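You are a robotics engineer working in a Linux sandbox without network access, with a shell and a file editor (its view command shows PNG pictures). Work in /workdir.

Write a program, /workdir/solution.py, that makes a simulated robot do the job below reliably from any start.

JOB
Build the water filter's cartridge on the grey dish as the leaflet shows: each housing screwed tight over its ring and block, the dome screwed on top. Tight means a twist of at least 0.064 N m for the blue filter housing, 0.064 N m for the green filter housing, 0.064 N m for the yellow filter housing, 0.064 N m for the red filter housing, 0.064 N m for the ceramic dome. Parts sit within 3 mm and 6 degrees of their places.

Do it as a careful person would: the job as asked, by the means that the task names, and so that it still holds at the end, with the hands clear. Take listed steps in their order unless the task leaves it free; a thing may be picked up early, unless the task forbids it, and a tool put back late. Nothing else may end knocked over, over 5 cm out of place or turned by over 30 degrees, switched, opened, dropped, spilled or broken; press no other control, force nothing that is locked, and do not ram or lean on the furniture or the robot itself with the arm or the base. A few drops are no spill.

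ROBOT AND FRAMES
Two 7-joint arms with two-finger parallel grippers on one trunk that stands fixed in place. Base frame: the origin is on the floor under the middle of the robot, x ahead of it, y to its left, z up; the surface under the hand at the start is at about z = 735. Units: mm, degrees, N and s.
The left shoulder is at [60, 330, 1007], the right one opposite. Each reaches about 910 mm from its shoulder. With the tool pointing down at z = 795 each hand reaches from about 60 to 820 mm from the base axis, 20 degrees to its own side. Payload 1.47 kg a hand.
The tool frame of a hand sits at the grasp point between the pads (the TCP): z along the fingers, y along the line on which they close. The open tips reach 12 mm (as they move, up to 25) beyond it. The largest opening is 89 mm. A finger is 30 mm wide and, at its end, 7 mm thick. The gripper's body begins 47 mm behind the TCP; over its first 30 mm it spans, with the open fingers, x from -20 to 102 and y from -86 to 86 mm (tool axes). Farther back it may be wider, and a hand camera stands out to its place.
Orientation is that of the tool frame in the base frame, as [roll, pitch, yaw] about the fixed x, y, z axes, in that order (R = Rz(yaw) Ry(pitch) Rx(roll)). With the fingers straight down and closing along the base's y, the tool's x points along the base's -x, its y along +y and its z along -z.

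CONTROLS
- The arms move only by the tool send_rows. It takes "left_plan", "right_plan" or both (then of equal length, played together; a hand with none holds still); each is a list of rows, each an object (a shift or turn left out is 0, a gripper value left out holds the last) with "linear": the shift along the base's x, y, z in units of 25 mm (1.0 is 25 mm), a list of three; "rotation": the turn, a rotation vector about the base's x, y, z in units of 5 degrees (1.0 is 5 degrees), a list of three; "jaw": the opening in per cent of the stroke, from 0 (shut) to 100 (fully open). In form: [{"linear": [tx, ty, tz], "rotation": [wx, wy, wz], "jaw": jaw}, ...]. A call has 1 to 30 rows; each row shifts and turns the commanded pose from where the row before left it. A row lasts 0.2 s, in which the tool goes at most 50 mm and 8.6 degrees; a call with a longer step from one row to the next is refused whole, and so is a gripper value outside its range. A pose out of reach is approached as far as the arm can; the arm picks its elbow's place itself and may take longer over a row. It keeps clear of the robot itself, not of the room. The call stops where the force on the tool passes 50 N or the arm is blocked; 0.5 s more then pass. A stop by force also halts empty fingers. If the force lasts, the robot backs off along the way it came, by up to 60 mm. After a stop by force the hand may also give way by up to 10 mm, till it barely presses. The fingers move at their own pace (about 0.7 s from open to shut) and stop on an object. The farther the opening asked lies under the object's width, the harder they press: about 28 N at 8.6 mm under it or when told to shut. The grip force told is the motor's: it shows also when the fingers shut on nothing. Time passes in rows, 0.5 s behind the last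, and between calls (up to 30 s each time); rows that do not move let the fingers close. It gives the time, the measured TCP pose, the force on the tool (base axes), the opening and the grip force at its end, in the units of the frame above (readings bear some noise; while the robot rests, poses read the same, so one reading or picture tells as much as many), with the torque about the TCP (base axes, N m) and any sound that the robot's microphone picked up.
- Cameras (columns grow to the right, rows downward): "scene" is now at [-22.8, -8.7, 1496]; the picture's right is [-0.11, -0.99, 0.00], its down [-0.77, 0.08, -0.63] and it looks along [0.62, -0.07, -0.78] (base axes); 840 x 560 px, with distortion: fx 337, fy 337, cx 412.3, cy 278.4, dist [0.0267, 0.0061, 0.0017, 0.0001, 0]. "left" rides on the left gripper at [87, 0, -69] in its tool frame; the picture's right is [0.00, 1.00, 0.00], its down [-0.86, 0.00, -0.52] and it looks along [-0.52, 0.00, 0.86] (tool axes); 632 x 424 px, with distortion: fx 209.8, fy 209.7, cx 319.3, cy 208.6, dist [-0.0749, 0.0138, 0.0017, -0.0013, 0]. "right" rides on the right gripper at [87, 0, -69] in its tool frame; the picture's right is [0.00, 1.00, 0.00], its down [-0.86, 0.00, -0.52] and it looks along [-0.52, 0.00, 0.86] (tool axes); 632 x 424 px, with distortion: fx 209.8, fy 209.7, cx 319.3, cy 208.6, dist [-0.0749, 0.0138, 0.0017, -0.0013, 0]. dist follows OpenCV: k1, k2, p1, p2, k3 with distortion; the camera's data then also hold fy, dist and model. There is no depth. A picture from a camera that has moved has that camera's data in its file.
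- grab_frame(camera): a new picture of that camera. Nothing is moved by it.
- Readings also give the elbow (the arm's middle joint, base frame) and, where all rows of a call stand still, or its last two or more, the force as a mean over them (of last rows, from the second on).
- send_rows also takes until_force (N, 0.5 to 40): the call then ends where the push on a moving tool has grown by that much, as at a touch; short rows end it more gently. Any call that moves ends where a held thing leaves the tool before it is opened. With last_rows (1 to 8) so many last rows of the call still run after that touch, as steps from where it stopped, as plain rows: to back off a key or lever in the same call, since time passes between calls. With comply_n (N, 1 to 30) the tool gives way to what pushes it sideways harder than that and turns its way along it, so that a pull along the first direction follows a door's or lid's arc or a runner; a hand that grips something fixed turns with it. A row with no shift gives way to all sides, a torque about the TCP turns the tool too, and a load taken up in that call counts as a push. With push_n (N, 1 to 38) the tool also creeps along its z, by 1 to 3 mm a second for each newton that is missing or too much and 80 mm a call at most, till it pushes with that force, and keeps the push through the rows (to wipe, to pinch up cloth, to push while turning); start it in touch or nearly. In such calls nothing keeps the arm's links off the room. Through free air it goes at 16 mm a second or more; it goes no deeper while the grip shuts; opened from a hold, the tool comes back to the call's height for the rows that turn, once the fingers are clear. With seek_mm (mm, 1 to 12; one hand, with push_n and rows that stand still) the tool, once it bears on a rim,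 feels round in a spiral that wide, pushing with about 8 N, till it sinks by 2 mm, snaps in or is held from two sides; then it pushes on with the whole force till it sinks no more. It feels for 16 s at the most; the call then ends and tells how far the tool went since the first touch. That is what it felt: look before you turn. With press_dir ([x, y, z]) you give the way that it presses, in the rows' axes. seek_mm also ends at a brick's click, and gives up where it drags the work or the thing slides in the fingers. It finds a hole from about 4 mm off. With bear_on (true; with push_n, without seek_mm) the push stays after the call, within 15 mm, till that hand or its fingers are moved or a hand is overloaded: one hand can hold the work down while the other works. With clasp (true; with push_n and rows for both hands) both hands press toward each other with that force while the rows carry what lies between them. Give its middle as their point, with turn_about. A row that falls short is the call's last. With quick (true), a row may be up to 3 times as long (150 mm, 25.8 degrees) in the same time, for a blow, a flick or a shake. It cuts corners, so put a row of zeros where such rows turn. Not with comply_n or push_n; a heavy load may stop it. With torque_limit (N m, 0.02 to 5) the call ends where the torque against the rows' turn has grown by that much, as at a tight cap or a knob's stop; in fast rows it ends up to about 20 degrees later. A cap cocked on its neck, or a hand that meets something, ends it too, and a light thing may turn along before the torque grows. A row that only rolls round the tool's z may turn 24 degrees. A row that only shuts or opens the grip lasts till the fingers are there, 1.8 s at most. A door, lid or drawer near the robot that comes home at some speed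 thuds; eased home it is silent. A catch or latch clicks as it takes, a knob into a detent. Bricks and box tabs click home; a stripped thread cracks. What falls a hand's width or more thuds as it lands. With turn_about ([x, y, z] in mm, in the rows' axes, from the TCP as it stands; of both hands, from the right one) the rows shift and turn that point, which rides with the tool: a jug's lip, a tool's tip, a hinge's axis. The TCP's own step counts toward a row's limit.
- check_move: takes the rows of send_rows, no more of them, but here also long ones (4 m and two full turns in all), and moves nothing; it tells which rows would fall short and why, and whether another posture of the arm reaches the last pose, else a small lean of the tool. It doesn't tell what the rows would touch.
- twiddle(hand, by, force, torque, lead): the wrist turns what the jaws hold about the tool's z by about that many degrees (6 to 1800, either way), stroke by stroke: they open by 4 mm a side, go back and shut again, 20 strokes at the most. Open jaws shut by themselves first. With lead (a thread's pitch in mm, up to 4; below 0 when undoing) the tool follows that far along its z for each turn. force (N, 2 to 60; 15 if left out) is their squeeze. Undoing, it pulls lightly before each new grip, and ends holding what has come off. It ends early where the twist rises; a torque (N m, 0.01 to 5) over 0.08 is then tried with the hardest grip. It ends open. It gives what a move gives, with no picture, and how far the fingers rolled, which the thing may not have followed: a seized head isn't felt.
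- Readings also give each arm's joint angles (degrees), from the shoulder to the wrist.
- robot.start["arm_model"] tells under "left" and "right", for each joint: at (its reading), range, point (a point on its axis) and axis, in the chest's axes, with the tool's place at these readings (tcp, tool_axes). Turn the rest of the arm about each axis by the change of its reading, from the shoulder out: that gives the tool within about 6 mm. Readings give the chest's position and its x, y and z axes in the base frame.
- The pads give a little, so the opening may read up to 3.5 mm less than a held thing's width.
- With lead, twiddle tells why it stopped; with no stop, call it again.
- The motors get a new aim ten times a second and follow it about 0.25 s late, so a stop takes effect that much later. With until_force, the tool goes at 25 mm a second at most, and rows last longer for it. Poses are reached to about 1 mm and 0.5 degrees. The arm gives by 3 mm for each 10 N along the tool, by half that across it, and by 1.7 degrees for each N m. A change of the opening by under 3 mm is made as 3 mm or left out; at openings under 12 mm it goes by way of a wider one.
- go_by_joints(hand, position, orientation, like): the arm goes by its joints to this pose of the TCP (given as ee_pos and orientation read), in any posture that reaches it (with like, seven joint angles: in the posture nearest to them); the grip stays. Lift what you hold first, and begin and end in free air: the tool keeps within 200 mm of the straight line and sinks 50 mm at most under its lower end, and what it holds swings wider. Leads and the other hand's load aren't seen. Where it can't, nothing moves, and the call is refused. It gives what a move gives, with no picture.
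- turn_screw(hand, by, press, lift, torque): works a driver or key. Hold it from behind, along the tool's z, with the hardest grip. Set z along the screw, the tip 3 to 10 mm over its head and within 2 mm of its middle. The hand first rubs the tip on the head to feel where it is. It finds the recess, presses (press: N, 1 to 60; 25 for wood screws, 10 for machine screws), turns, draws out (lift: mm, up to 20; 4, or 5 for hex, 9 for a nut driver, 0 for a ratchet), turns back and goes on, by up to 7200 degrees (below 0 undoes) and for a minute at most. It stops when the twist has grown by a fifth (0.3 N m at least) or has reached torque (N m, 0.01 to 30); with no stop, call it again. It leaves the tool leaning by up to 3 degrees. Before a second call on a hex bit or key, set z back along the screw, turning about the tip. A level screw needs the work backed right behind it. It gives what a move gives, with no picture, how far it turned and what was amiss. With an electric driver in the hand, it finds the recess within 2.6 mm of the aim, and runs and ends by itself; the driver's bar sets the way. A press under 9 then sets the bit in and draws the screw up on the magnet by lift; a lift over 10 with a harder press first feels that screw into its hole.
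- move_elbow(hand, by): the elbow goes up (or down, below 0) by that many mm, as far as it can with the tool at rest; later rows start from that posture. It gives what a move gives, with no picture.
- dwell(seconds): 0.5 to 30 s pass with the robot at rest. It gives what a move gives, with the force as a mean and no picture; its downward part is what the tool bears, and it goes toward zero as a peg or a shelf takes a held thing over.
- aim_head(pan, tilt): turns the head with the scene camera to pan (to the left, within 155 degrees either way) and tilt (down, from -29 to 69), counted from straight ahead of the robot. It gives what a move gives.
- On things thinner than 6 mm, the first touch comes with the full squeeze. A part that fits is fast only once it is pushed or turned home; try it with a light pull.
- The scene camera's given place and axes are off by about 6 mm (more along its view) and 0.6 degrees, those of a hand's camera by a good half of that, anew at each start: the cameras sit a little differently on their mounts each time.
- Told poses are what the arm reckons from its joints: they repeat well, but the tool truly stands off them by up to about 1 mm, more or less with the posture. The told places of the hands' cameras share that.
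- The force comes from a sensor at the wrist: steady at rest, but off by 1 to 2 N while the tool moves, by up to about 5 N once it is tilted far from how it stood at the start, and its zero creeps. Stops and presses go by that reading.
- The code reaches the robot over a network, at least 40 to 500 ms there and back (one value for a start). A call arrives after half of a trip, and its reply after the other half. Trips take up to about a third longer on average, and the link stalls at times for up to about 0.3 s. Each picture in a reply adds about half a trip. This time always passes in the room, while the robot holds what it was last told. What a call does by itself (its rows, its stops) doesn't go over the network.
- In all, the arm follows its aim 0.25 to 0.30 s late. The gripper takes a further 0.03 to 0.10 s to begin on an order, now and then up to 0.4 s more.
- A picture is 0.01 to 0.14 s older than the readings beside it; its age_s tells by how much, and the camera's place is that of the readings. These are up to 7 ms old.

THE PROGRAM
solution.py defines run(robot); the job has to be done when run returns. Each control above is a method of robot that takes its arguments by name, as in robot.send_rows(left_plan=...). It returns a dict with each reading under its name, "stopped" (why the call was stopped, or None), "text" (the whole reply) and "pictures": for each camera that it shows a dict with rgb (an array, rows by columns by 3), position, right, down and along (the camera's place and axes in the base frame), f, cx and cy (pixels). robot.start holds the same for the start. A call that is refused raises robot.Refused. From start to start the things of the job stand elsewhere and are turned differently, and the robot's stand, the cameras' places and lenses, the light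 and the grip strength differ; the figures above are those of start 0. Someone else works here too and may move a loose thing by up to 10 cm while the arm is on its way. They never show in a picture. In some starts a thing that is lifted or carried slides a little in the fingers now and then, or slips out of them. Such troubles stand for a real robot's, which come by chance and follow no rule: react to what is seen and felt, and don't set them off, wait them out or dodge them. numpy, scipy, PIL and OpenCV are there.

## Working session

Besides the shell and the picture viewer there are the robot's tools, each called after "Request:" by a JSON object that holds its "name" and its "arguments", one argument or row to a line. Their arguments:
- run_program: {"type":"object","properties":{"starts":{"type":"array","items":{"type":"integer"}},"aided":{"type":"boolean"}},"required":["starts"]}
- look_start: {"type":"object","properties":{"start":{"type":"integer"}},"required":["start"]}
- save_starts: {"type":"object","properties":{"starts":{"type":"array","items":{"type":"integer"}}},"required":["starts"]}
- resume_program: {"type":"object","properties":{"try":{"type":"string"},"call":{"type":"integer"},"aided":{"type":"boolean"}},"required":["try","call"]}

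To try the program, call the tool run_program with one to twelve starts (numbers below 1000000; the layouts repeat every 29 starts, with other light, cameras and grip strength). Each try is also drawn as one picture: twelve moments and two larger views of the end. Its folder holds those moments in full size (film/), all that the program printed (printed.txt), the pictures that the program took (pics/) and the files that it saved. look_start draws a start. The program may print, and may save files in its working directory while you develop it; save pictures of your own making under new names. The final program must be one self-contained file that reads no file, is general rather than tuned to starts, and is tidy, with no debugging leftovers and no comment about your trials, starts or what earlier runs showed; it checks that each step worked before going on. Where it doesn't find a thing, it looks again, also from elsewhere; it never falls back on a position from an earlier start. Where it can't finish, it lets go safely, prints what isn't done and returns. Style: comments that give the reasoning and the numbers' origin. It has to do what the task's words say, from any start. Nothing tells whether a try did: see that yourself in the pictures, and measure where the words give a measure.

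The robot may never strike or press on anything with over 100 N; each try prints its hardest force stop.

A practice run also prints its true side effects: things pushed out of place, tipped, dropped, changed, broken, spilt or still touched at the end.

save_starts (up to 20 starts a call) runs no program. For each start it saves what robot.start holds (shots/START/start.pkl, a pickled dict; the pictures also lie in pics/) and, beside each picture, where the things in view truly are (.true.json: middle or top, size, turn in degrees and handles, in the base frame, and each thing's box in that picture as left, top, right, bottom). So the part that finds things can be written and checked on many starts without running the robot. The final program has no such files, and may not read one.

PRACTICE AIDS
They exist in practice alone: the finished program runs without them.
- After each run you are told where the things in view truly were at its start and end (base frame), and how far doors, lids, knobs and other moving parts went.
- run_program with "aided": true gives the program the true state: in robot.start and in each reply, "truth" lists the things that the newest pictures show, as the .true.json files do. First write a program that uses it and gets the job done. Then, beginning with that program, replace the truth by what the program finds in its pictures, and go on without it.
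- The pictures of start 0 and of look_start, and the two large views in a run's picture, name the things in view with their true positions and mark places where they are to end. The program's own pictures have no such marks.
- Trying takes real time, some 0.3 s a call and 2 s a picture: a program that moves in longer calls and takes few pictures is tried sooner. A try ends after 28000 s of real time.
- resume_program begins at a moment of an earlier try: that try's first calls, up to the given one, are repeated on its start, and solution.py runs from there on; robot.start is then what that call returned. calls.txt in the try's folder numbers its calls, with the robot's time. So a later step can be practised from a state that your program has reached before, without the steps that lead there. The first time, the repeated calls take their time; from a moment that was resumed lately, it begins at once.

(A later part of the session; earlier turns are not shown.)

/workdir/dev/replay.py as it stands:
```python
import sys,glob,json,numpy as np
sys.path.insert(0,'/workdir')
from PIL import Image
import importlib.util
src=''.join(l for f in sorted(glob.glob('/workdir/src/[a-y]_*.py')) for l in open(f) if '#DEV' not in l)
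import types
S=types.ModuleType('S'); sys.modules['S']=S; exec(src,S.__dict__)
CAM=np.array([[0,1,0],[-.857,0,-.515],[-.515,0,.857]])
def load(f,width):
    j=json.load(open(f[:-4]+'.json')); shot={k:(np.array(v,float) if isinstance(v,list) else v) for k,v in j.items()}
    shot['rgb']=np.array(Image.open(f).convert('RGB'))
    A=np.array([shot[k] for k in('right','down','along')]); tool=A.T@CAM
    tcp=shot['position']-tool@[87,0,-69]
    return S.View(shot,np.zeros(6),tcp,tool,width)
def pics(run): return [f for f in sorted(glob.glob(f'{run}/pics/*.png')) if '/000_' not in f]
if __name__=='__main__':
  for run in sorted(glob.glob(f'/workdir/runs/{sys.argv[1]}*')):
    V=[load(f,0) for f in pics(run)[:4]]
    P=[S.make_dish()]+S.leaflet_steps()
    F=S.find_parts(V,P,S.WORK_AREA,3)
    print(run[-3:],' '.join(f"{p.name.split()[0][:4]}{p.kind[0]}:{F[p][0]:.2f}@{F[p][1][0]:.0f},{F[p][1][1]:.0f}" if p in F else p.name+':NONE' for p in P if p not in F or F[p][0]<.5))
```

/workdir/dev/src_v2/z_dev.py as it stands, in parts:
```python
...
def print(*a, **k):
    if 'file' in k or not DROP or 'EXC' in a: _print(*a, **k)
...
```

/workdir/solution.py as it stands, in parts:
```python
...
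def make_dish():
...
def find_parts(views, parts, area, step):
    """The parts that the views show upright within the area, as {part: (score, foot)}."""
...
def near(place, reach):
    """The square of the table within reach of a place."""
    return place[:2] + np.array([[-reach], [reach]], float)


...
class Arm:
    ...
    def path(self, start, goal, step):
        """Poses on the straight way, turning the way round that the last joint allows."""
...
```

Request:
{"name": "run_program", "arguments": {
  "starts": [606,580,581,582,583,584,585,586,587,588],
  "aided": false
}}

```text
start 606: the program ran to its end; ended at 1242 s after 693 calls; force stops 0; side effects: none; picture: runs/043_start606/film.png
truly, at the start (base frame, mm): filter dish middle [590.0, -49.0, 749.0], turned -81.0 degrees; blue sealing ring middle [729.0, -255.0, 751.0], turned -90.0 degrees; mineral stone block middle [572.0, 123.0, 747.0], turned -167.0 degrees; green sealing ring middle [729.0, -80.0, 751.0], turned -90.0 degrees; coral sand block middle [424.0, -85.0, 747.0], turned -93.0 degrees; yellow sealing ring middle [729.0, -340.0, 751.0], turned -90.0 degrees; carbon block middle [561.0, -276.0, 747.0], turned -26.0 degrees; red sealing ring middle [729.0, -165.0, 751.0], turned -90.0 degrees; resin block middle [628.0, -289.0, 747.0], turned -92.0 degrees; blue filter housing middle [689.0, 192.0, 754.0], turned 16.0 degrees; green filter housing middle [709.0, 334.0, 754.0], turned -92.0 degrees; yellow filter housing middle [589.0, 259.0, 754.0], turned 88.0 degrees; red filter housing middle [403.0, 84.0, 754.0], turned 145.0 degrees; ceramic dome middle [613.0, -420.0, 756.0], turned -149.0 degrees; wooden drainer middle [729.0, -210.0, 742.0], turned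 -90.0 degrees
truly, at the end (base frame, mm): filter dish middle [589.0, -49.0, 749.0], turned -81.0 degrees; blue sealing ring middle [589.0, -49.0, 753.0], turned -49.0 degrees; mineral stone block middle [589.0, -48.0, 763.0], turned 177.0 degrees; green sealing ring middle [589.0, -49.0, 785.0], turned -96.0 degrees; coral sand block middle [590.0, -49.0, 795.0], turned -79.0 degrees; yellow sealing ring middle [589.0, -49.0, 816.0], turned -105.0 degrees; red sealing ring middle [590.0, -48.0, 847.0], turned -118.0 degrees; resin block middle [589.0, -48.0, 857.0], turned -76.0 degrees; blue filter housing middle [589.0, -49.0, 775.0], turned -10.0 degrees; green filter housing middle [589.0, -49.0, 806.0], turned -134.0 degrees; yellow filter housing middle [589.0, -49.0, 838.0], turned 62.0 degrees; red filter housing middle [589.0, -49.0, 869.0], turned 123.0 degrees; ceramic dome middle [589.0, -49.0, 897.0], turned -111.0 degrees
blue sealing ring: the right arm was stopped: the held thing left the tool
The cartridge is built.

start 580: the program ran to its end; ended at 1248 s after 716 calls; force stops 0; side effects: none; picture: runs/043_start580/film.png
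truly, at the start (base frame, mm): filter dish middle [521.0, 17.0, 749.0], turned -179.0 degrees; blue sealing ring middle [729.0, -255.0, 751.0], turned -90.0 degrees; mineral stone block middle [516.0, -167.0, 747.0], turned -7.0 degrees; green sealing ring middle [729.0, -80.0, 751.0], turned -90.0 degrees; coral sand block middle [818.0, -388.0, 747.0], turned -86.0 degrees; yellow sealing ring middle [729.0, -340.0, 751.0], turned -90.0 degrees; carbon block middle [696.0, -426.0, 747.0], turned -15.0 degrees; red sealing ring middle [729.0, -165.0, 751.0], turned -90.0 degrees; resin block middle [463.0, -297.0, 747.0], turned -24.0 degrees; blue filter housing middle [681.0, 52.0, 754.0], turned 41.0 degrees; green filter housing middle [689.0, 158.0, 754.0], turned 2.0 degrees; yellow filter housing middle [661.0, 296.0, 754.0], turned -82.0 degrees; red filter housing middle [509.0, 223.0, 754.0], turned -100.0 degrees; ceramic dome middle [604.0, -197.0, 756.0], turned -65.0 degrees
truly, at the end (base frame, mm): filter dish middle [520.0, 17.0, 749.0], turned -179.0 degrees; blue sealing ring middle [520.0, 17.0, 753.0], turned -73.0 degrees; mineral stone block middle [520.0, 18.0, 763.0], turned -8.0 degrees; green sealing ring middle [520.0, 17.0, 785.0], turned -97.0 degrees; coral sand block middle [520.0, 17.0, 795.0], turned -8.0 degrees; yellow sealing ring middle [520.0, 17.0, 816.0], turned -91.0 degrees; carbon block middle [519.0, 17.0, 826.0], turned 32.0 degrees; red sealing ring middle [519.0, 17.0, 847.0], turned -93.0 degrees; resin block middle [519.0, 17.0, 857.0], turned 13.0 degrees; blue filter housing middle [520.0, 17.0, 775.0], turned 12.0 degrees; green filter housing middle [520.0, 17.0, 806.0], turned -12.0 degrees; yellow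 filter housing middle [520.0, 17.0, 838.0], turned -116.0 degrees; red filter housing middle [520.0, 17.0, 869.0], turned -125.0 degrees; ceramic dome middle [520.0, 17.0, 897.0], turned -38.0 degrees
mineral stone block: the fingers shut to 38.5 mm
red sealing ring: the right arm was stopped: the held thing left the tool
The cartridge is built.

start 581: the program ran to its end; ended at 1181 s after 669 calls; force stops 0; side effects: none; picture: runs/043_start581/film.png
truly, at the start (base frame, mm): filter dish middle [586.0, 53.0, 749.0], turned -91.0 degrees; blue sealing ring middle [737.0, -197.0, 751.0], turned -89.0 degrees; mineral stone block middle [421.0, 126.0, 747.0], turned -88.0 degrees; green sealing ring middle [734.0, -22.0, 751.0], turned -89.0 degrees; coral sand block middle [553.0, -143.0, 747.0], turned -171.0 degrees; yellow sealing ring middle [739.0, -282.0, 751.0], turned -89.0 degrees; carbon block middle [413.0, -105.0, 747.0], turned -74.0 degrees; red sealing ring middle [735.0, -107.0, 751.0], turned -89.0 degrees; resin block middle [647.0, -221.0, 747.0], turned -109.0 degrees; blue filter housing middle [610.0, 310.0, 754.0], turned -117.0 degrees; green filter housing middle [496.0, 273.0, 754.0], turned -76.0 degrees; yellow filter housing middle [551.0, 185.0, 754.0], turned 86.0 degrees; red filter housing middle [519.0, 360.0, 754.0], turned 133.0 degrees; ceramic dome middle [617.0, 184.0, 756.0], turned 94.0 degrees; wooden drainer middle [736.0, -152.0, 742.0], turned -89.0 degrees
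truly, at the end (base frame, mm): filter dish middle [586.0, 53.0, 749.0], turned -92.0 degrees; blue sealing ring middle [585.0, 52.0, 753.0], turned -66.0 degrees; mineral stone block middle [585.0, 53.0, 763.0], turned -102.0 degrees; green sealing ring middle [586.0, 53.0, 785.0], turned -81.0 degrees; yellow sealing ring middle [586.0, 53.0, 816.0], turned -26.0 degrees; red sealing ring middle [586.0, 54.0, 847.0], turned -85.0 degrees; blue filter housing middle [586.0, 53.0, 775.0], turned -145.0 degrees; green filter housing middle [586.0, 53.0, 806.0], turned -94.0 degrees; yellow filter housing middle [586.0, 53.0, 838.0], turned 78.0 degrees; red filter housing middle [586.0, 53.0, 869.0], turned 106.0 degrees; ceramic dome middle [586.0, 53.0, 897.0], turned 75.0 degrees
The cartridge is built.

start 582: the program ran to its end; ended at 1191 s after 684 calls; force stops 0; side effects: none; picture: runs/043_start582/film.png
truly, at the start (base frame, mm): filter dish middle [583.0, 1.0, 749.0], turned -99.0 degrees; blue sealing ring middle [740.0, -216.0, 751.0], turned -91.0 degrees; mineral stone block middle [601.0, -312.0, 747.0], turned -172.0 degrees; green sealing ring middle [743.0, -41.0, 751.0], turned -91.0 degrees; coral sand block middle [475.0, -380.0, 747.0], turned -164.0 degrees; yellow sealing ring middle [738.0, -300.0, 751.0], turned -91.0 degrees; carbon block middle [393.0, -249.0, 747.0], turned 135.0 degrees; red sealing ring middle [742.0, -126.0, 751.0], turned -91.0 degrees; resin block middle [511.0, -155.0, 747.0], turned -49.0 degrees; blue filter housing middle [417.0, 38.0, 754.0], turned 87.0 degrees; green filter housing middle [446.0, 303.0, 754.0], turned -91.0 degrees; yellow filter housing middle [598.0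, 271.0, 754.0], turned -146.0 degrees; red filter housing middle [708.0, 114.0, 754.0], turned -9.0 degrees; ceramic dome middle [611.0, -159.0, 756.0], turned 165.0 degrees; wooden drainer middle [741.0, -171.0, 742.0], turned -91.0 degrees
truly, at the end (base frame, mm): filter dish middle [581.0, 0.0, 749.0], turned -99.0 degrees; blue sealing ring middle [582.0, 0.0, 753.0], turned -75.0 degrees; mineral stone block middle [581.0, 0.0, 763.0], turned -140.0 degrees; green sealing ring middle [581.0, 0.0, 785.0], turned -95.0 degrees; coral sand block middle [581.0, 0.0, 795.0], turned -122.0 degrees; yellow sealing ring middle [582.0, 0.0, 816.0], turned -29.0 degrees; carbon block middle [581.0, 0.0, 826.0], turned 164.0 degrees; red sealing ring middle [582.0, 1.0, 847.0], turned -96.0 degrees; resin block middle [582.0, 1.0, 857.0], turned -36.0 degrees; blue filter housing middle [581.0, 0.0, 775.0], turned 94.0 degrees; green filter housing middle [581.0, 0.0, 806.0], turned -123.0 degrees; yellow filter housing middle [581.0, 0.0, 838.0], turned -169.0 degrees; red filter housing middle [581.0, 0.0, 869.0], turned -21.0 degrees; ceramic dome middle [581.0, 0.0, 897.0], turned 177.0 degrees
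The cartridge is built.

start 583: the program ran to its end; ended at 1213 s after 647 calls; force stops 0; side effects: none; picture: runs/043_start583/film.png
truly, at the start (base frame, mm): filter dish middle [601.0, -34.0, 749.0], turned -94.0 degrees; blue sealing ring middle [729.0, -255.0, 751.0], turned -90.0 degrees; mineral stone block middle [621.0, -341.0, 747.0], turned 94.0 degrees; green sealing ring middle [729.0, -80.0, 751.0], turned -90.0 degrees; coral sand block middle [483.0, -267.0, 747.0], turned -35.0 degrees; yellow sealing ring middle [729.0, -340.0, 751.0], turned -90.0 degrees; carbon block middle [462.0, -150.0, 747.0], turned 63.0 degrees; red sealing ring middle [729.0, -165.0, 751.0], turned -90.0 degrees; resin block middle [405.0, -262.0, 747.0], turned 93.0 degrees; blue filter housing middle [425.0, -20.0, 754.0], turned -115.0 degrees; green filter housing middle [377.0, 267.0, 754.0], turned 151.0 degrees; yellow filter housing middle [542.0, 384.0, 754.0], turned 53.0 degrees; red filter housing middle [524.0, 197.0, 754.0], turned 8.0 degrees; ceramic dome middle [603.0, -188.0, 756.0], turned -111.0 degrees; wooden drainer middle [729.0, -210.0, 742.0], turned -90.0 degrees
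truly, at the end (base frame, mm): filter dish middle [601.0, -34.0, 749.0], turned -94.0 degrees; blue sealing ring middle [601.0, -34.0, 753.0], turned -77.0 degrees; mineral stone block middle [601.0, -34.0, 763.0], turned 123.0 degrees; green sealing ring middle [600.0, -34.0, 785.0], turned -99.0 degrees; coral sand block middle [601.0, -34.0, 795.0], turned -16.0 degrees; yellow sealing ring middle [601.0, -34.0, 816.0], turned -92.0 degrees; carbon block middle [601.0, -34.0, 826.0], turned 72.0 degrees; red sealing ring middle [601.0, -34.0, 847.0], turned -101.0 degrees; resin block middle [601.0, -34.0, 857.0], turned 119.0 degrees; blue filter housing middle [601.0, -34.0, 775.0], turned -126.0 degrees; green filter housing middle [601.0, -34.0, 806.0], turned 120.0 degrees; yellow filter housing middle [601.0, -34.0, 838.0], turned 9.0 degrees; red filter housing middle [601.0, -34.0, 869.0], turned -6.0 degrees; ceramic dome middle [601.0, -34.0, 897.0], turned -92.0 degrees
The cartridge is built.

start 584: the program ran to its end; ended at 1355 s after 688 calls; force stops 0; side effects: none; picture: runs/043_start584/film.png
truly, at the start (base frame, mm): filter dish middle [544.0, -34.0, 749.0], turned -102.0 degrees; blue sealing ring middle [718.0, -301.0, 751.0], turned -89.0 degrees; mineral stone block middle [545.0, -255.0, 747.0], turned 64.0 degrees; green sealing ring middle [714.0, -126.0, 751.0], turned -89.0 degrees; coral sand block middle [886.0, -313.0, 747.0], turned 94.0 degrees; yellow sealing ring middle [720.0, -386.0, 751.0], turned -89.0 degrees; carbon block middle [735.0, 80.0, 747.0], turned 163.0 degrees; red sealing ring middle [716.0, -211.0, 751.0], turned -89.0 degrees; resin block middle [436.0, -154.0,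 747.0], turned -6.0 degrees; blue filter housing middle [678.0, 172.0, 754.0], turned -145.0 degrees; green filter housing middle [539.0, 162.0, 754.0], turned -100.0 degrees; yellow filter housing middle [509.0, 350.0, 754.0], turned -128.0 degrees; red filter housing middle [820.0, 253.0, 754.0], turned 116.0 degrees; ceramic dome middle [559.0, -377.0, 756.0], turned 144.0 degrees
truly, at the end (base frame, mm): filter dish middle [544.0, -34.0, 749.0], turned -103.0 degrees; blue sealing ring middle [544.0, -34.0, 753.0], turned -92.0 degrees; mineral stone block middle [544.0, -34.0, 763.0], turned 85.0 degrees; green sealing ring middle [545.0, -34.0, 785.0], turned -96.0 degrees; coral sand block middle [545.0, -33.0, 795.0], turned 119.0 degrees; yellow sealing ring middle [545.0, -33.0, 816.0], turned -99.0 degrees; carbon block middle [545.0, -34.0, 826.0], turned 176.0 degrees; red sealing ring middle [545.0, -33.0, 847.0], turned -103.0 degrees; resin block middle [545.0, -34.0, 857.0], turned 8.0 degrees; blue filter housing middle [544.0, -34.0, 775.0], turned -173.0 degrees; green filter housing middle [544.0, -34.0, 806.0], turned -117.0 degrees; yellow filter housing middle [544.0, -34.0, 838.0], turned -164.0 degrees; red filter housing middle [544.0, -34.0, 869.0], turned 89.0 degrees; ceramic dome middle [544.0, -34.0, 897.0], turned -179.0 degrees
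coral sand block: the fingers shut to 32.8 mm
The cartridge is built.

start 585: the program ran to its end; ended at 1217 s after 694 calls; force stops 0; side effects: none; picture: runs/043_start585/film.png
truly, at the start (base frame, mm): filter dish middle [415.0, 168.0, 749.0], turned -32.0 degrees; blue sealing ring middle [702.0, -191.0, 751.0], turned -88.0 degrees; mineral stone block middle [565.0, -256.0, 747.0], turned -59.0 degrees; green sealing ring middle [696.0, -16.0, 751.0], turned -88.0 degrees; coral sand block middle [512.0, 1.0, 747.0], turned -152.0 degrees; yellow sealing ring middle [704.0, -276.0, 751.0], turned -88.0 degrees; carbon block middle [766.0, -405.0, 747.0], turned -46.0 degrees; red sealing ring middle [699.0, -101.0, 751.0], turned -88.0 degrees; resin block middle [377.0, -183.0, 747.0], turned -36.0 degrees; blue filter housing middle [430.0, 356.0, 754.0], turned -80.0 degrees; green filter housing middle [648.0, 208.0, 754.0], turned -167.0 degrees; yellow filter housing middle [809.0, 298.0, 754.0], turned 172.0 degrees; red filter housing middle [694.0, 320.0, 754.0], turned 108.0 degrees; ceramic dome middle [557.0, 143.0, 756.0], turned -87.0 degrees; wooden drainer middle [700.0, -146.0, 742.0], turned -88.0 degrees
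truly, at the end (base frame, mm): filter dish middle [414.0, 167.0, 749.0], turned -33.0 degrees; blue sealing ring middle [414.0, 167.0, 753.0], turned -47.0 degrees; mineral stone block middle [414.0, 168.0, 763.0], turned -16.0 degrees; green sealing ring middle [414.0, 167.0, 785.0], turned -72.0 degrees; coral sand block middle [414.0, 168.0, 795.0], turned -138.0 degrees; yellow sealing ring middle [414.0, 167.0, 816.0], turned -49.0 degrees; carbon block middle [414.0, 168.0, 826.0], turned 19.0 degrees; red sealing ring middle [414.0, 168.0, 847.0], turned -72.0 degrees; resin block middle [415.0, 167.0, 857.0], turned -1.0 degrees; blue filter housing middle [414.0, 167.0, 775.0], turned -106.0 degrees; green filter housing middle [414.0, 167.0, 806.0], turned -176.0 degrees; yellow filter housing middle [414.0, 167.0, 838.0], turned 97.0 degrees; red filter housing middle [414.0, 167.0, 869.0], turned 80.0 degrees; ceramic dome middle [414.0, 167.0, 897.0], turned -92.0 degrees
yellow sealing ring: the right arm was stopped: the held thing left the tool
The cartridge is built.

start 586: the program ran to its end; ended at 1161 s after 690 calls; force stops 0; side effects: none; picture: runs/043_start586/film.png
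truly, at the start (base frame, mm): filter dish middle [634.0, 80.0, 749.0], turned -90.0 degrees; blue sealing ring middle [768.0, -218.0, 751.0], turned -88.0 degrees; mineral stone block middle [455.0, -27.0, 747.0], turned 27.0 degrees; green sealing ring middle [761.0, -43.0, 751.0], turned -88.0 degrees; coral sand block middle [521.0, -200.0, 747.0], turned -28.0 degrees; yellow sealing ring middle [771.0, -303.0, 751.0], turned -88.0 degrees; carbon block middle [611.0, -269.0, 747.0], turned 28.0 degrees; red sealing ring middle [765.0, -128.0, 751.0], turned -88.0 degrees; resin block middle [556.0, -64.0, 747.0], turned -87.0 degrees; blue filter housing middle [459.0, 74.0, 754.0], turned 109.0 degrees; green filter housing middle [777.0, 86.0, 754.0], turned -107.0 degrees; yellow filter housing middle [499.0, 443.0, 754.0], turned 154.0 degrees; red filter housing middle [610.0, 310.0, 754.0], turned 173.0 degrees; ceramic dome middle [645.0, -97.0, 756.0], turned 41.0 degrees
truly, at the end (base frame, mm): filter dish middle [634.0, 81.0, 749.0], turned -91.0 degrees; blue sealing ring middle [634.0, 81.0, 753.0], turned -59.0 degrees; green sealing ring middle [634.0, 81.0, 785.0], turned -80.0 degrees; coral sand block middle [634.0, 81.0, 795.0], turned -2.0 degrees; yellow sealing ring middle [634.0, 80.0, 816.0], turned -53.0 degrees; carbon block middle [635.0, 81.0, 826.0], turned 54.0 degrees; red sealing ring middle [634.0, 81.0, 847.0], turned -59.0 degrees; resin block middle [634.0, 81.0, 857.0], turned -70.0 degrees; blue filter housing middle [634.0, 81.0, 775.0], turned 115.0 degrees; green filter housing middle [634.0, 81.0, 806.0], turned -111.0 degrees; yellow filter housing middle [634.0, 81.0, 838.0], turned 120.0 degrees; red filter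 housing middle [634.0, 81.0, 869.0], turned 149.0 degrees; ceramic dome middle [634.0, 81.0, 897.0], turned 56.0 degrees
green sealing ring: the right arm was stopped: the held thing left the tool
The cartridge is built.

start 587: the program ran to its end; ended at 1103 s after 658 calls; force stops 0; side effects: none; picture: runs/043_start587/film.png
truly, at the start (base frame, mm): filter dish middle [570.0, 24.0, 749.0], turned -91.0 degrees; blue sealing ring middle [729.0, -160.0, 751.0], turned -92.0 degrees; mineral stone block middle [610.0, -177.0, 747.0], turned -157.0 degrees; green sealing ring middle [736.0, 15.0, 751.0], turned -92.0 degrees; coral sand block middle [484.0, -138.0, 747.0], turned 157.0 degrees; yellow sealing ring middle [726.0, -245.0, 751.0], turned -92.0 degrees; carbon block middle [789.0, -399.0, 747.0], turned -123.0 degrees; red sealing ring middle [732.0, -70.0, 751.0], turned -92.0 degrees; resin block middle [639.0, -93.0, 747.0], turned -22.0 degrees; blue filter housing middle [713.0, 297.0, 754.0], turned -58.0 degrees; green filter housing middle [554.0, 165.0, 754.0], turned -67.0 degrees; yellow filter housing middle [583.0, 428.0, 754.0], turned -2.0 degrees; red filter housing middle [624.0, 318.0, 754.0], turned 78.0 degrees; ceramic dome middle [712.0, 160.0, 756.0], turned -48.0 degrees; wooden drainer middle [731.0, -115.0, 742.0], turned -92.0 degrees
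truly, at the end (base frame, mm): filter dish middle [570.0, 25.0, 749.0], turned -91.0 degrees; blue sealing ring middle [569.0, 25.0, 753.0], turned -87.0 degrees; mineral stone block middle [569.0, 25.0, 763.0], turned -142.0 degrees; green sealing ring middle [570.0, 25.0, 785.0], turned -89.0 degrees; coral sand block middle [570.0, 25.0, 795.0], turned 171.0 degrees; yellow sealing ring middle [570.0, 25.0, 816.0], turned -89.0 degrees; red sealing ring middle [570.0, 26.0, 847.0], turned -90.0 degrees; blue filter housing middle [570.0, 25.0, 775.0], turned -90.0 degrees; green filter housing middle [570.0, 25.0, 806.0], turned -79.0 degrees; yellow filter housing middle [570.0, 25.0, 838.0], turned -43.0 degrees; red filter housing middle [570.0, 25.0, 869.0], turned 47.0 degrees; ceramic dome middle [570.0, 25.0, 897.0], turned -69.0 degrees
The cartridge is built.

start 588: the program ran to its end; ended at 1229 s after 679 calls; force stops 0; side effects: none; picture: runs/043_start588/film.png
truly, at the start (base frame, mm): filter dish middle [435.0, -233.0, 749.0], turned 70.0 degrees; blue sealing ring middle [729.0, -305.0, 751.0], turned -90.0 degrees; mineral stone block middle [645.0, -331.0, 747.0], turned 43.0 degrees; green sealing ring middle [729.0, -130.0, 751.0], turned -90.0 degrees; coral sand block middle [572.0, -436.0, 747.0], turned -26.0 degrees; yellow sealing ring middle [729.0, -390.0, 751.0], turned -90.0 degrees; carbon block middle [625.0, -211.0, 747.0], turned -142.0 degrees; red sealing ring middle [729.0, -215.0, 751.0], turned -90.0 degrees; resin block middle [664.0, 66.0, 747.0], turned -122.0 degrees; blue filter housing middle [628.0, 321.0, 754.0], turned -11.0 degrees; green filter housing middle [495.0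, -51.0, 754.0], turned -142.0 degrees; yellow filter housing middle [644.0, 137.0, 754.0], turned -152.0 degrees; red filter housing middle [485.0, 129.0, 754.0], turned 145.0 degrees; ceramic dome middle [626.0, -53.0, 756.0], turned 75.0 degrees
truly, at the end (base frame, mm): filter dish middle [435.0, -231.0, 749.0], turned 70.0 degrees; blue sealing ring middle [435.0, -230.0, 753.0], turned -141.0 degrees; mineral stone block middle [436.0, -231.0, 763.0], turned 48.0 degrees; green sealing ring middle [435.0, -230.0, 785.0], turned -132.0 degrees; coral sand block middle [434.0, -231.0, 795.0], turned -2.0 degrees; yellow sealing ring middle [434.0, -231.0, 816.0], turned -18.0 degrees; carbon block middle [435.0, -231.0, 826.0], turned -137.0 degrees; red sealing ring middle [435.0, -231.0, 847.0], turned -122.0 degrees; resin block middle [435.0, -231.0, 857.0], turned -158.0 degrees; blue filter housing middle [435.0, -231.0, 775.0], turned -68.0 degrees; green filter housing middle [435.0, -231.0, 806.0], turned -159.0 degrees; yellow filter housing middle [435.0, -231.0, 838.0], turned 172.0 degrees; red filter housing middle [435.0, -231.0, 869.0], turned 115.0 degrees; ceramic dome middle [435.0, -231.0, 897.0], turned 66.0 degrees
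mineral stone block: the fingers met something on the way down
The cartridge is built.
```

Request:
{"name": "run_program", "arguments": {
  "starts": [589,590,591,592,593,594,595,596,632,634],
  "aided": false
}}

```text
start 589: the program ran to its end; ended at 1152 s after 661 calls; force stops 0; side effects: none; picture: runs/044_start589/film.png
truly, at the start (base frame, mm): filter dish middle [680.0, 132.0, 749.0], turned -178.0 degrees; blue sealing ring middle [767.0, -184.0, 751.0], turned -92.0 degrees; mineral stone block middle [535.0, -252.0, 747.0], turned 37.0 degrees; green sealing ring middle [773.0, -9.0, 751.0], turned -92.0 degrees; coral sand block middle [398.0, -61.0, 747.0], turned -95.0 degrees; yellow sealing ring middle [765.0, -269.0, 751.0], turned -92.0 degrees; carbon block middle [480.0, -13.0, 747.0], turned -100.0 degrees; red sealing ring middle [770.0, -94.0, 751.0], turned -92.0 degrees; resin block middle [776.0, -375.0, 747.0], turned 66.0 degrees; blue filter housing middle [554.0, 218.0, 754.0], turned -98.0 degrees; green filter housing middle [591.0, -12.0, 754.0], turned 94.0 degrees; yellow filter housing middle [570.0, 331.0, 754.0], turned -75.0 degrees; red filter housing middle [681.0, 318.0, 754.0], turned 123.0 degrees; ceramic dome middle [680.0, -131.0, 756.0], turned -9.0 degrees
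truly, at the end (base frame, mm): filter dish middle [678.0, 133.0, 749.0], turned -179.0 degrees; blue sealing ring middle [679.0, 133.0, 753.0], turned -68.0 degrees; mineral stone block middle [678.0, 132.0, 763.0], turned 33.0 degrees; green sealing ring middle [678.0, 132.0, 785.0], turned -83.0 degrees; yellow sealing ring middle [678.0, 133.0, 816.0], turned -52.0 degrees; red sealing ring middle [678.0, 133.0, 847.0], turned -72.0 degrees; blue filter housing middle [678.0, 133.0, 775.0], turned -107.0 degrees; green filter housing middle [678.0, 133.0, 806.0], turned 105.0 degrees; yellow filter housing middle [678.0, 133.0, 838.0], turned -96.0 degrees; red filter housing middle [678.0, 133.0, 869.0], turned 106.0 degrees; ceramic dome middle [678.0, 133.0, 897.0], turned 27.0 degrees
The cartridge is built.

start 590: the program ran to its end; ended at 1199 s after 671 calls; force stops 0; side effects: none; picture: runs/044_start590/film.png
truly, at the start (base frame, mm): filter dish middle [590.0, -47.0, 749.0], turned -90.0 degrees; blue sealing ring middle [729.0, -255.0, 751.0], turned -90.0 degrees; mineral stone block middle [574.0, -321.0, 747.0], turned -120.0 degrees; green sealing ring middle [729.0, -80.0, 751.0], turned -90.0 degrees; coral sand block middle [431.0, -102.0, 747.0], turned 91.0 degrees; yellow sealing ring middle [729.0, -340.0, 751.0], turned -90.0 degrees; carbon block middle [809.0, -425.0, 747.0], turned -168.0 degrees; red sealing ring middle [729.0, -165.0, 751.0], turned -90.0 degrees; resin block middle [611.0, -216.0, 747.0], turned 81.0 degrees; blue filter housing middle [703.0, 171.0, 754.0], turned 170.0 degrees; green filter housing middle [457.0, 20.0, 754.0], turned 173.0 degrees; yellow filter housing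 middle [587.0, 261.0, 754.0], turned 122.0 degrees; red filter housing middle [548.0, 107.0, 754.0], turned 38.0 degrees; ceramic dome middle [710.0, 34.0, 756.0], turned 155.0 degrees
truly, at the end (base frame, mm): filter dish middle [590.0, -47.0, 749.0], turned -90.0 degrees; blue sealing ring middle [591.0, -47.0, 753.0], turned -81.0 degrees; mineral stone block middle [591.0, -47.0, 763.0], turned -92.0 degrees; green sealing ring middle [591.0, -47.0, 785.0], turned -96.0 degrees; coral sand block middle [590.0, -47.0, 795.0], turned 106.0 degrees; yellow sealing ring middle [590.0, -47.0, 816.0], turned -108.0 degrees; red sealing ring middle [591.0, -47.0, 847.0], turned -113.0 degrees; resin block middle [591.0, -47.0, 857.0], turned 98.0 degrees; blue filter housing middle [590.0, -47.0, 775.0], turned 145.0 degrees; green filter housing middle [590.0, -47.0, 806.0], turned 178.0 degrees; yellow filter housing middle [590.0, -47.0, 838.0], turned 97.0 degrees; red filter housing middle [590.0, -47.0, 869.0], turned 22.0 degrees; ceramic dome middle [590.0, -47.0, 897.0], turned 140.0 degrees
The cartridge is built.

start 591: the program ran to its end; ended at 1240 s after 692 calls; force stops 0; side effects: none; picture: runs/044_start591/film.png
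truly, at the start (base frame, mm): filter dish middle [583.0, -38.0, 749.0], turned -94.0 degrees; blue sealing ring middle [719.0, -284.0, 751.0], turned -89.0 degrees; mineral stone block middle [528.0, -336.0, 747.0], turned -3.0 degrees; green sealing ring middle [715.0, -109.0, 751.0], turned -89.0 degrees; coral sand block middle [566.0, -439.0, 747.0], turned 88.0 degrees; yellow sealing ring middle [720.0, -369.0, 751.0], turned -89.0 degrees; carbon block middle [570.0, -211.0, 747.0], turned 33.0 degrees; red sealing ring middle [717.0, -194.0, 751.0], turned -89.0 degrees; resin block middle [409.0, -163.0, 747.0], turned -23.0 degrees; blue filter housing middle [442.0, 59.0, 754.0], turned -108.0 degrees; green filter housing middle [506.0, 369.0, 754.0], turned 15.0 degrees; yellow filter housing middle [511.0, 182.0, 754.0], turned 123.0 degrees; red filter housing middle [626.0, 221.0, 754.0], turned 165.0 degrees; ceramic dome middle [706.0, -10.0, 756.0], turned 68.0 degrees
truly, at the end (base frame, mm): filter dish middle [582.0, -37.0, 749.0], turned -94.0 degrees; blue sealing ring middle [582.0, -37.0, 753.0], turned -89.0 degrees; mineral stone block middle [582.0, -37.0, 763.0], turned 26.0 degrees; green sealing ring middle [582.0, -37.0, 785.0], turned -97.0 degrees; coral sand block middle [581.0, -37.0, 795.0], turned 127.0 degrees; yellow sealing ring middle [582.0, -37.0, 816.0], turned -104.0 degrees; red sealing ring middle [582.0, -37.0, 847.0], turned -105.0 degrees; blue filter housing middle [582.0, -37.0, 775.0], turned -104.0 degrees; green filter housing middle [582.0, -37.0, 806.0], turned -30.0 degrees; yellow filter housing middle [582.0, -37.0, 838.0], turned 93.0 degrees; red filter housing middle [582.0, -37.0, 869.0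], turned 140.0 degrees; ceramic dome middle [582.0, -37.0, 897.0], turned 62.0 degrees
The cartridge is built.

start 592: the program ran to its end; ended at 1350 s after 676 calls; force stops 0; side effects: none; picture: runs/044_start592/film.png
truly, at the start (base frame, mm): filter dish middle [584.0, 80.0, 749.0], turned -90.0 degrees; blue sealing ring middle [725.0, -180.0, 751.0], turned -90.0 degrees; mineral stone block middle [447.0, 198.0, 747.0], turned -155.0 degrees; green sealing ring middle [725.0, -5.0, 751.0], turned -90.0 degrees; coral sand block middle [582.0, -342.0, 747.0], turned 155.0 degrees; yellow sealing ring middle [725.0, -265.0, 751.0], turned -90.0 degrees; carbon block middle [556.0, -184.0, 747.0], turned 85.0 degrees; red sealing ring middle [725.0, -90.0, 751.0], turned -90.0 degrees; resin block middle [584.0, -74.0, 747.0], turned 162.0 degrees; blue filter housing middle [516.0, 334.0, 754.0], turned 154.0 degrees; green filter housing middle [539.0, 218.0, 754.0], turned -160.0 degrees; yellow filter housing middle [673.0, 379.0, 754.0], turned -77.0 degrees; red filter housing middle [665.0, 245.0, 754.0], turned 74.0 degrees; ceramic dome middle [435.0, 80.0, 756.0], turned -54.0 degrees; wooden drainer middle [725.0, -135.0, 742.0], turned -90.0 degrees
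truly, at the end (base frame, mm): filter dish middle [534.0, 22.0, 749.0], turned -88.0 degrees; blue sealing ring middle [534.0, 23.0, 753.0], turned -82.0 degrees; mineral stone block middle [534.0, 22.0, 763.0], turned -168.0 degrees; green sealing ring middle [535.0, 22.0, 785.0], turned -82.0 degrees; coral sand block middle [534.0, 22.0, 795.0], turned -170.0 degrees; yellow sealing ring middle [534.0, 23.0, 816.0], turned -18.0 degrees; carbon block middle [534.0, 23.0, 826.0], turned 101.0 degrees; red sealing ring middle [534.0, 23.0, 847.0], turned -101.0 degrees; blue filter housing middle [534.0, 22.0, 775.0], turned 121.0 degrees; green filter housing middle [534.0, 22.0, 806.0], turned 178.0 degrees; yellow filter housing middle [534.0, 22.0, 838.0], turned -120.0 degrees; red filter housing middle [534.0, 22.0, 869.0], turned 50.0 degrees; ceramic dome middle [534.0, 22.0, 897.0], turned -68.0 degrees
The cartridge is built.

start 593: the program ran to its end; ended at 1167 s after 668 calls; force stops 0; side effects: none; picture: runs/044_start593/film.png
truly, at the start (base frame, mm): filter dish middle [498.0, -269.0, 749.0], turned -85.0 degrees; blue sealing ring middle [732.0, -309.0, 751.0], turned -92.0 degrees; mineral stone block middle [575.0, -3.0, 747.0], turned 24.0 degrees; green sealing ring middle [738.0, -134.0, 751.0], turned -92.0 degrees; coral sand block middle [511.0, -77.0, 747.0], turned -11.0 degrees; yellow sealing ring middle [729.0, -394.0, 751.0], turned -92.0 degrees; carbon block middle [587.0, -144.0, 747.0], turned 98.0 degrees; red sealing ring middle [735.0, -219.0, 751.0], turned -92.0 degrees; resin block middle [384.0, -68.0, 747.0], turned -153.0 degrees; blue filter housing middle [691.0, 26.0, 754.0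], turned 86.0 degrees; green filter housing middle [608.0, 186.0, 754.0], turned -134.0 degrees; yellow filter housing middle [529.0, 395.0, 754.0], turned 166.0 degrees; red filter housing middle [613.0, 70.0, 754.0], turned -75.0 degrees; ceramic dome middle [636.0, -86.0, 756.0], turned 95.0 degrees; wooden drainer middle [733.0, -264.0, 742.0], turned -92.0 degrees
truly, at the end (base frame, mm): filter dish middle [497.0, -269.0, 749.0], turned -86.0 degrees; blue sealing ring middle [497.0, -269.0, 753.0], turned -141.0 degrees; mineral stone block middle [497.0, -269.0, 763.0], turned 1.0 degrees; green sealing ring middle [496.0, -269.0, 785.0], turned -139.0 degrees; coral sand block middle [497.0, -268.0, 795.0], turned -34.0 degrees; yellow sealing ring middle [497.0, -269.0, 816.0], turned -27.0 degrees; carbon block middle [498.0, -269.0, 826.0], turned 86.0 degrees; red sealing ring middle [497.0, -269.0, 847.0], turned -133.0 degrees; resin block middle [498.0, -269.0, 857.0], turned 175.0 degrees; blue filter housing middle [497.0, -269.0, 775.0], turned 61.0 degrees; green filter housing middle [497.0, -269.0, 806.0], turned -179.0 degrees; yellow filter housing middle [497.0, -269.0, 838.0], turned 92.0 degrees; red filter housing middle [497.0, -269.0, 869.0], turned -107.0 degrees; ceramic dome middle [497.0, -269.0, 897.0], turned 83.0 degrees
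The cartridge is built.

start 594: the program ran to its end; ended at 1100 s after 667 calls; force stops 0; side effects: none; picture: runs/044_start594/film.png
truly, at the start (base frame, mm): filter dish middle [552.0, 67.0, 749.0], turned -64.0 degrees; blue sealing ring middle [729.0, -155.0, 751.0], turned -90.0 degrees; mineral stone block middle [529.0, -265.0, 747.0], turned 53.0 degrees; green sealing ring middle [729.0, 20.0, 751.0], turned -90.0 degrees; coral sand block middle [580.0, -132.0, 747.0], turned 137.0 degrees; yellow sealing ring middle [729.0, -240.0, 751.0], turned -90.0 degrees; carbon block middle [599.0, -247.0, 747.0], turned -96.0 degrees; red sealing ring middle [729.0, -65.0, 751.0], turned -90.0 degrees; resin block middle [384.0, -87.0, 747.0], turned 96.0 degrees; blue filter housing middle [727.0, 229.0, 754.0], turned 151.0 degrees; green filter housing middle [572.0, 328.0, 754.0], turned -45.0 degrees; yellow filter housing middle [432.0, 324.0, 754.0], turned -158.0 degrees; red filter housing middle [667.0, 508.0, 754.0], turned 102.0 degrees; ceramic dome middle [855.0, -195.0, 756.0], turned 99.0 degrees; wooden drainer middle [729.0, -110.0, 742.0], turned -90.0 degrees
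truly, at the end (base frame, mm): filter dish middle [552.0, 67.0, 749.0], turned -64.0 degrees; blue sealing ring middle [552.0, 67.0, 753.0], turned -72.0 degrees; mineral stone block middle [551.0, 66.0, 763.0], turned 81.0 degrees; green sealing ring middle [552.0, 67.0, 785.0], turned -78.0 degrees; coral sand block middle [552.0, 66.0, 795.0], turned 156.0 degrees; yellow sealing ring middle [552.0, 67.0, 816.0], turned -85.0 degrees; red sealing ring middle [552.0, 67.0, 847.0], turned -84.0 degrees; resin block middle [551.0, 67.0, 857.0], turned 118.0 degrees; blue filter housing middle [552.0, 67.0, 775.0], turned 143.0 degrees; green filter housing middle [552.0, 67.0, 806.0], turned -74.0 degrees; yellow filter housing middle [552.0, 67.0, 838.0], turned 174.0 degrees; red filter housing middle [552.0, 67.0, 869.0], turned 53.0 degrees; ceramic dome middle [552.0, 67.0, 897.0], turned 158.0 degrees
The cartridge is built.

start 595: the program ran to its end; ended at 1144 s after 727 calls; force stops 0; side effects: none; picture: runs/044_start595/film.png
truly, at the start (base frame, mm): filter dish middle [455.0, 41.0, 749.0], turned 113.0 degrees; blue sealing ring middle [729.0, -305.0, 751.0], turned -90.0 degrees; mineral stone block middle [583.0, -232.0, 747.0], turned -42.0 degrees; green sealing ring middle [729.0, -130.0, 751.0], turned -90.0 degrees; coral sand block middle [462.0, -330.0, 747.0], turned 121.0 degrees; yellow sealing ring middle [729.0, -390.0, 751.0], turned -90.0 degrees; carbon block middle [507.0, -125.0, 747.0], turned 99.0 degrees; red sealing ring middle [729.0, -215.0, 751.0], turned -90.0 degrees; resin block middle [624.0, -142.0, 747.0], turned 115.0 degrees; blue filter housing middle [709.0, 175.0, 754.0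], turned 108.0 degrees; green filter housing middle [709.0, 35.0, 754.0], turned -104.0 degrees; yellow filter housing middle [527.0, 220.0, 754.0], turned -87.0 degrees; red filter housing middle [579.0, 297.0, 754.0], turned 78.0 degrees; ceramic dome middle [596.0, -383.0, 756.0], turned -162.0 degrees; wooden drainer middle [729.0, -260.0, 742.0], turned -90.0 degrees
truly, at the end (base frame, mm): filter dish middle [455.0, 42.0, 749.0], turned 113.0 degrees; blue sealing ring middle [454.0, 42.0, 753.0], turned -84.0 degrees; mineral stone block middle [454.0, 42.0, 763.0], turned -13.0 degrees; green sealing ring middle [454.0, 42.0, 785.0], turned -88.0 degrees; coral sand block middle [455.0, 42.0, 795.0], turned 166.0 degrees; yellow sealing ring middle [454.0, 42.0, 816.0], turned -2.0 degrees; carbon block middle [454.0, 43.0, 826.0], turned 122.0 degrees; red sealing ring middle [454.0, 42.0, 847.0], turned -90.0 degrees; resin block middle [455.0, 42.0, 857.0], turned 143.0 degrees; blue filter housing middle [455.0, 42.0, 775.0], turned 82.0 degrees; green filter housing middle [455.0, 42.0, 806.0], turned -57.0 degrees; yellow filter housing middle [455.0, 42.0, 838.0], turned -115.0 degrees; red filter housing middle [455.0, 42.0, 869.0], turned 42.0 degrees; ceramic dome middle [455.0, 42.0, 897.0], turned -109.0 degrees
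mineral stone block: the fingers shut to 38.1 mm
green sealing ring: the right arm was stopped: the held thing left the tool
The cartridge is built.

start 596: the program ran to its end; ended at 1198 s after 668 calls; force stops 0; side effects: none; picture: runs/044_start596/film.png
truly, at the start (base frame, mm): filter dish middle [421.0, 12.0, 749.0], turned -166.0 degrees; blue sealing ring middle [723.0, -366.0, 751.0], turned -88.0 degrees; mineral stone block middle [582.0, -335.0, 747.0], turned -75.0 degrees; green sealing ring middle [716.0, -191.0, 751.0], turned -88.0 degrees; coral sand block middle [600.0, -476.0, 747.0], turned 84.0 degrees; yellow sealing ring middle [727.0, -451.0, 751.0], turned -88.0 degrees; carbon block middle [562.0, -219.0, 747.0], turned -3.0 degrees; red sealing ring middle [720.0, -276.0, 751.0], turned -88.0 degrees; resin block middle [733.0, -33.0, 747.0], turned 137.0 degrees; blue filter housing middle [785.0, 316.0, 754.0], turned 158.0 degrees; green filter housing middle [616.0, 244.0, 754.0], turned -51.0 degrees; yellow filter housing middle [726.0, 66.0, 754.0], turned -16.0 degrees; red filter housing middle [635.0, 63.0, 754.0], turned 112.0 degrees; ceramic dome middle [368.0, -245.0, 756.0], turned 63.0 degrees
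truly, at the end (base frame, mm): filter dish middle [420.0, 13.0, 749.0], turned -167.0 degrees; blue sealing ring middle [420.0, 12.0, 753.0], turned -82.0 degrees; mineral stone block middle [420.0, 13.0, 763.0], turned -33.0 degrees; green sealing ring middle [421.0, 13.0, 785.0], turned -102.0 degrees; coral sand block middle [419.0, 13.0, 795.0], turned 136.0 degrees; yellow sealing ring middle [420.0, 13.0, 816.0], turned 11.0 degrees; carbon block middle [420.0, 13.0, 826.0], turned 31.0 degrees; red sealing ring middle [420.0, 13.0, 847.0], turned -94.0 degrees; resin block middle [419.0, 13.0, 857.0], turned 110.0 degrees; blue filter housing middle [420.0, 13.0, 775.0], turned -174.0 degrees; green filter housing middle [420.0, 13.0, 806.0], turned -82.0 degrees; yellow filter housing middle [420.0, 13.0, 838.0], turned 23.0 degrees; red filter housing middle [420.0, 13.0, 869.0], turned 90.0 degrees; ceramic dome middle [420.0, 13.0, 897.0], turned 82.0 degrees
The cartridge is built.

start 632: the program ran to its end; ended at 1330 s after 679 calls; force stops 0; side effects: none; picture: runs/044_start632/film.png
truly, at the start (base frame, mm): filter dish middle [494.0, -64.0, 749.0], turned -144.0 degrees; blue sealing ring middle [696.0, -417.0, 751.0], turned -88.0 degrees; mineral stone block middle [523.0, -225.0, 747.0], turned 100.0 degrees; green sealing ring middle [690.0, -242.0, 751.0], turned -88.0 degrees; coral sand block middle [827.0, -471.0, 747.0], turned -11.0 degrees; yellow sealing ring middle [699.0, -502.0, 751.0], turned -88.0 degrees; carbon block middle [642.0, -96.0, 747.0], turned 161.0 degrees; red sealing ring middle [693.0, -327.0, 751.0], turned -88.0 degrees; resin block middle [726.0, -600.0, 747.0], turned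 -148.0 degrees; blue filter housing middle [402.0, 87.0, 754.0], turned 92.0 degrees; green filter housing middle [547.0, 278.0, 754.0], turned 24.0 degrees; yellow filter housing middle [488.0, 92.0, 754.0], turned -121.0 degrees; red filter housing middle [744.0, 140.0, 754.0], turned -114.0 degrees; ceramic dome middle [448.0, -424.0, 756.0], turned 40.0 degrees
truly, at the end (base frame, mm): filter dish middle [494.0, -64.0, 749.0], turned -144.0 degrees; blue sealing ring middle [494.0, -65.0, 753.0], turned -3.0 degrees; mineral stone block middle [494.0, -64.0, 763.0], turned 111.0 degrees; green sealing ring middle [494.0, -65.0, 785.0], turned -116.0 degrees; coral sand block middle [495.0, -65.0, 795.0], turned 70.0 degrees; yellow sealing ring middle [494.0, -64.0, 816.0], turned 1.0 degrees; carbon block middle [495.0, -63.0, 826.0], turned 173.0 degrees; red sealing ring middle [494.0, -64.0, 847.0], turned -116.0 degrees; resin block middle [494.0, -64.0, 857.0], turned -96.0 degrees; blue filter housing middle [494.0, -64.0, 775.0], turned 73.0 degrees; green filter housing middle [494.0, -64.0, 806.0], turned -8.0 degrees; yellow filter housing middle [494.0, -64.0, 838.0], turned -133.0 degrees; red filter housing middle [494.0, -64.0, 869.0], turned -135.0 degrees; ceramic dome middle [494.0, -64.0, 897.0], turned 81.0 degrees
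mineral stone block: the fingers met something on the way down
The cartridge is built.

start 634: the program ran to its end; ended at 1201 s after 723 calls; force stops 0; side effects: none; picture: runs/044_start634/film.png
truly, at the start (base frame, mm): filter dish middle [674.0, 122.0, 749.0], turned 147.0 degrees; blue sealing ring middle [752.0, -260.0, 751.0], turned -90.0 degrees; mineral stone block middle [672.0, -202.0, 747.0], turned -96.0 degrees; green sealing ring middle [752.0, -85.0, 751.0], turned -90.0 degrees; coral sand block middle [494.0, -85.0, 747.0], turned -171.0 degrees; yellow sealing ring middle [752.0, -345.0, 751.0], turned -90.0 degrees; carbon block middle [589.0, -202.0, 747.0], turned 139.0 degrees; red sealing ring middle [752.0, -170.0, 751.0], turned -90.0 degrees; resin block middle [587.0, -83.0, 747.0], turned -57.0 degrees; blue filter housing middle [744.0, 303.0, 754.0], turned -172.0 degrees; green filter housing middle [483.0, 113.0, 754.0], turned -141.0 degrees; yellow filter housing middle [599.0, 303.0, 754.0], turned 73.0 degrees; red filter housing middle [658.0, -73.0, 754.0], turned 48.0 degrees; ceramic dome middle [600.0, -386.0, 756.0], turned -109.0 degrees; wooden drainer middle [752.0, -215.0, 742.0], turned -90.0 degrees
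truly, at the end (base frame, mm): filter dish middle [673.0, 123.0, 749.0], turned 146.0 degrees; blue sealing ring middle [673.0, 123.0, 753.0], turned -71.0 degrees; mineral stone block middle [673.0, 123.0, 763.0], turned -69.0 degrees; green sealing ring middle [673.0, 123.0, 785.0], turned -75.0 degrees; coral sand block middle [672.0, 123.0, 795.0], turned -146.0 degrees; yellow sealing ring middle [673.0, 123.0, 816.0], turned -87.0 degrees; carbon block middle [673.0, 123.0, 826.0], turned 170.0 degrees; red sealing ring middle [674.0, 123.0, 847.0], turned -47.0 degrees; resin block middle [673.0, 123.0, 857.0], turned -36.0 degrees; blue filter housing middle [673.0, 123.0, 775.0], turned 169.0 degrees; green filter housing middle [673.0, 123.0, 806.0], turned -130.0 degrees; yellow filter housing middle [673.0, 123.0, 838.0], turned 54.0 degrees; red filter housing middle [673.0, 123.0, 869.0], turned 59.0 degrees; ceramic dome middle [673.0, 123.0, 897.0], turned -42.0 degrees
yellow sealing ring: the right arm was stopped: the held thing left the tool
red sealing ring: it slipped in the fingers
The cartridge is built.
```

```bash
cd /workdir && python3 dev/miss.py 044_start595,mineral,583,-232 044_start632,mineral,523,-225; python3 - <<'E'
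import sys; sys.path.insert(0,'/workdir/dev')
from replay import *
from PIL import ImageDraw
d=S.make_dish(); at=np.array([584.,80,735]); out=[]
for f in pics('/workdir/runs/044_start592')[14:26]:
    r=S.find_parts([load(f,60)],[d],S.near(at,130),3).get(d)
    if r and r[0]>.3: out.append(f"{f.split('/')[-1][:3]}:{(r[1]-at)[:2].astype(int).tolist()}")
print('592 dish',*out)
L=[606,581,586,587,589,590,591,592,594]; w,h=420,230
W=Image.new('RGB',(w*3,h*3))
for i,s in enumerate(L):
    im=Image.open(sorted(glob.glob(f'/workdir/runs/04[34]_start{s}/film/11_*'))[-1]); x,y=im.size
    m=im.crop((int(.2*x),int(.2*y),int(.9*x),int(.78*y))).resize((w,h)); ImageDraw.Draw(m).text((4,4),str(s),fill=(255,0,0)); W.paste(m,((i%3)*w,(i//3)*h))
W.save('/workdir/pics/ends044.png')
E
cmp solution.py runs/044_start634/solution.py && cmp solution.py runs/043_start606/solution.py && echo same file; grep -n -i "start[ _]\?[0-9]\|trial\|debug\|earlier run" solution.py; grep -n "^import\|^from" solution.py
```

```text
044_start595 mineral 141:0.37[-1, 2] 151:0.34[-100, -13] 154:0.25[-94, -16] 161:0.33[-97, -16]
044_start632 mineral 154:0.45[5, 2] 163:0.49[-4, 59] 166:0.49[-4, 53] 169:0.54[-10, 62] 173:0.55[-10, 62]
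592 dish 090:[-49, -55] 093:[-46, -61] 097:[-49, -55] 100:[-49, -55] 117:[-55, -61] 130:[-46, -58] 185:[-49, -58] 197:[-49, -55] 213:[-46, -58]
same file
9:import copy
10:import itertools
11:from dataclasses import dataclass, field, replace
12:from functools import partial
14:import cv2
15:import numpy as np
16:from scipy.spatial.transform import Rotation
```

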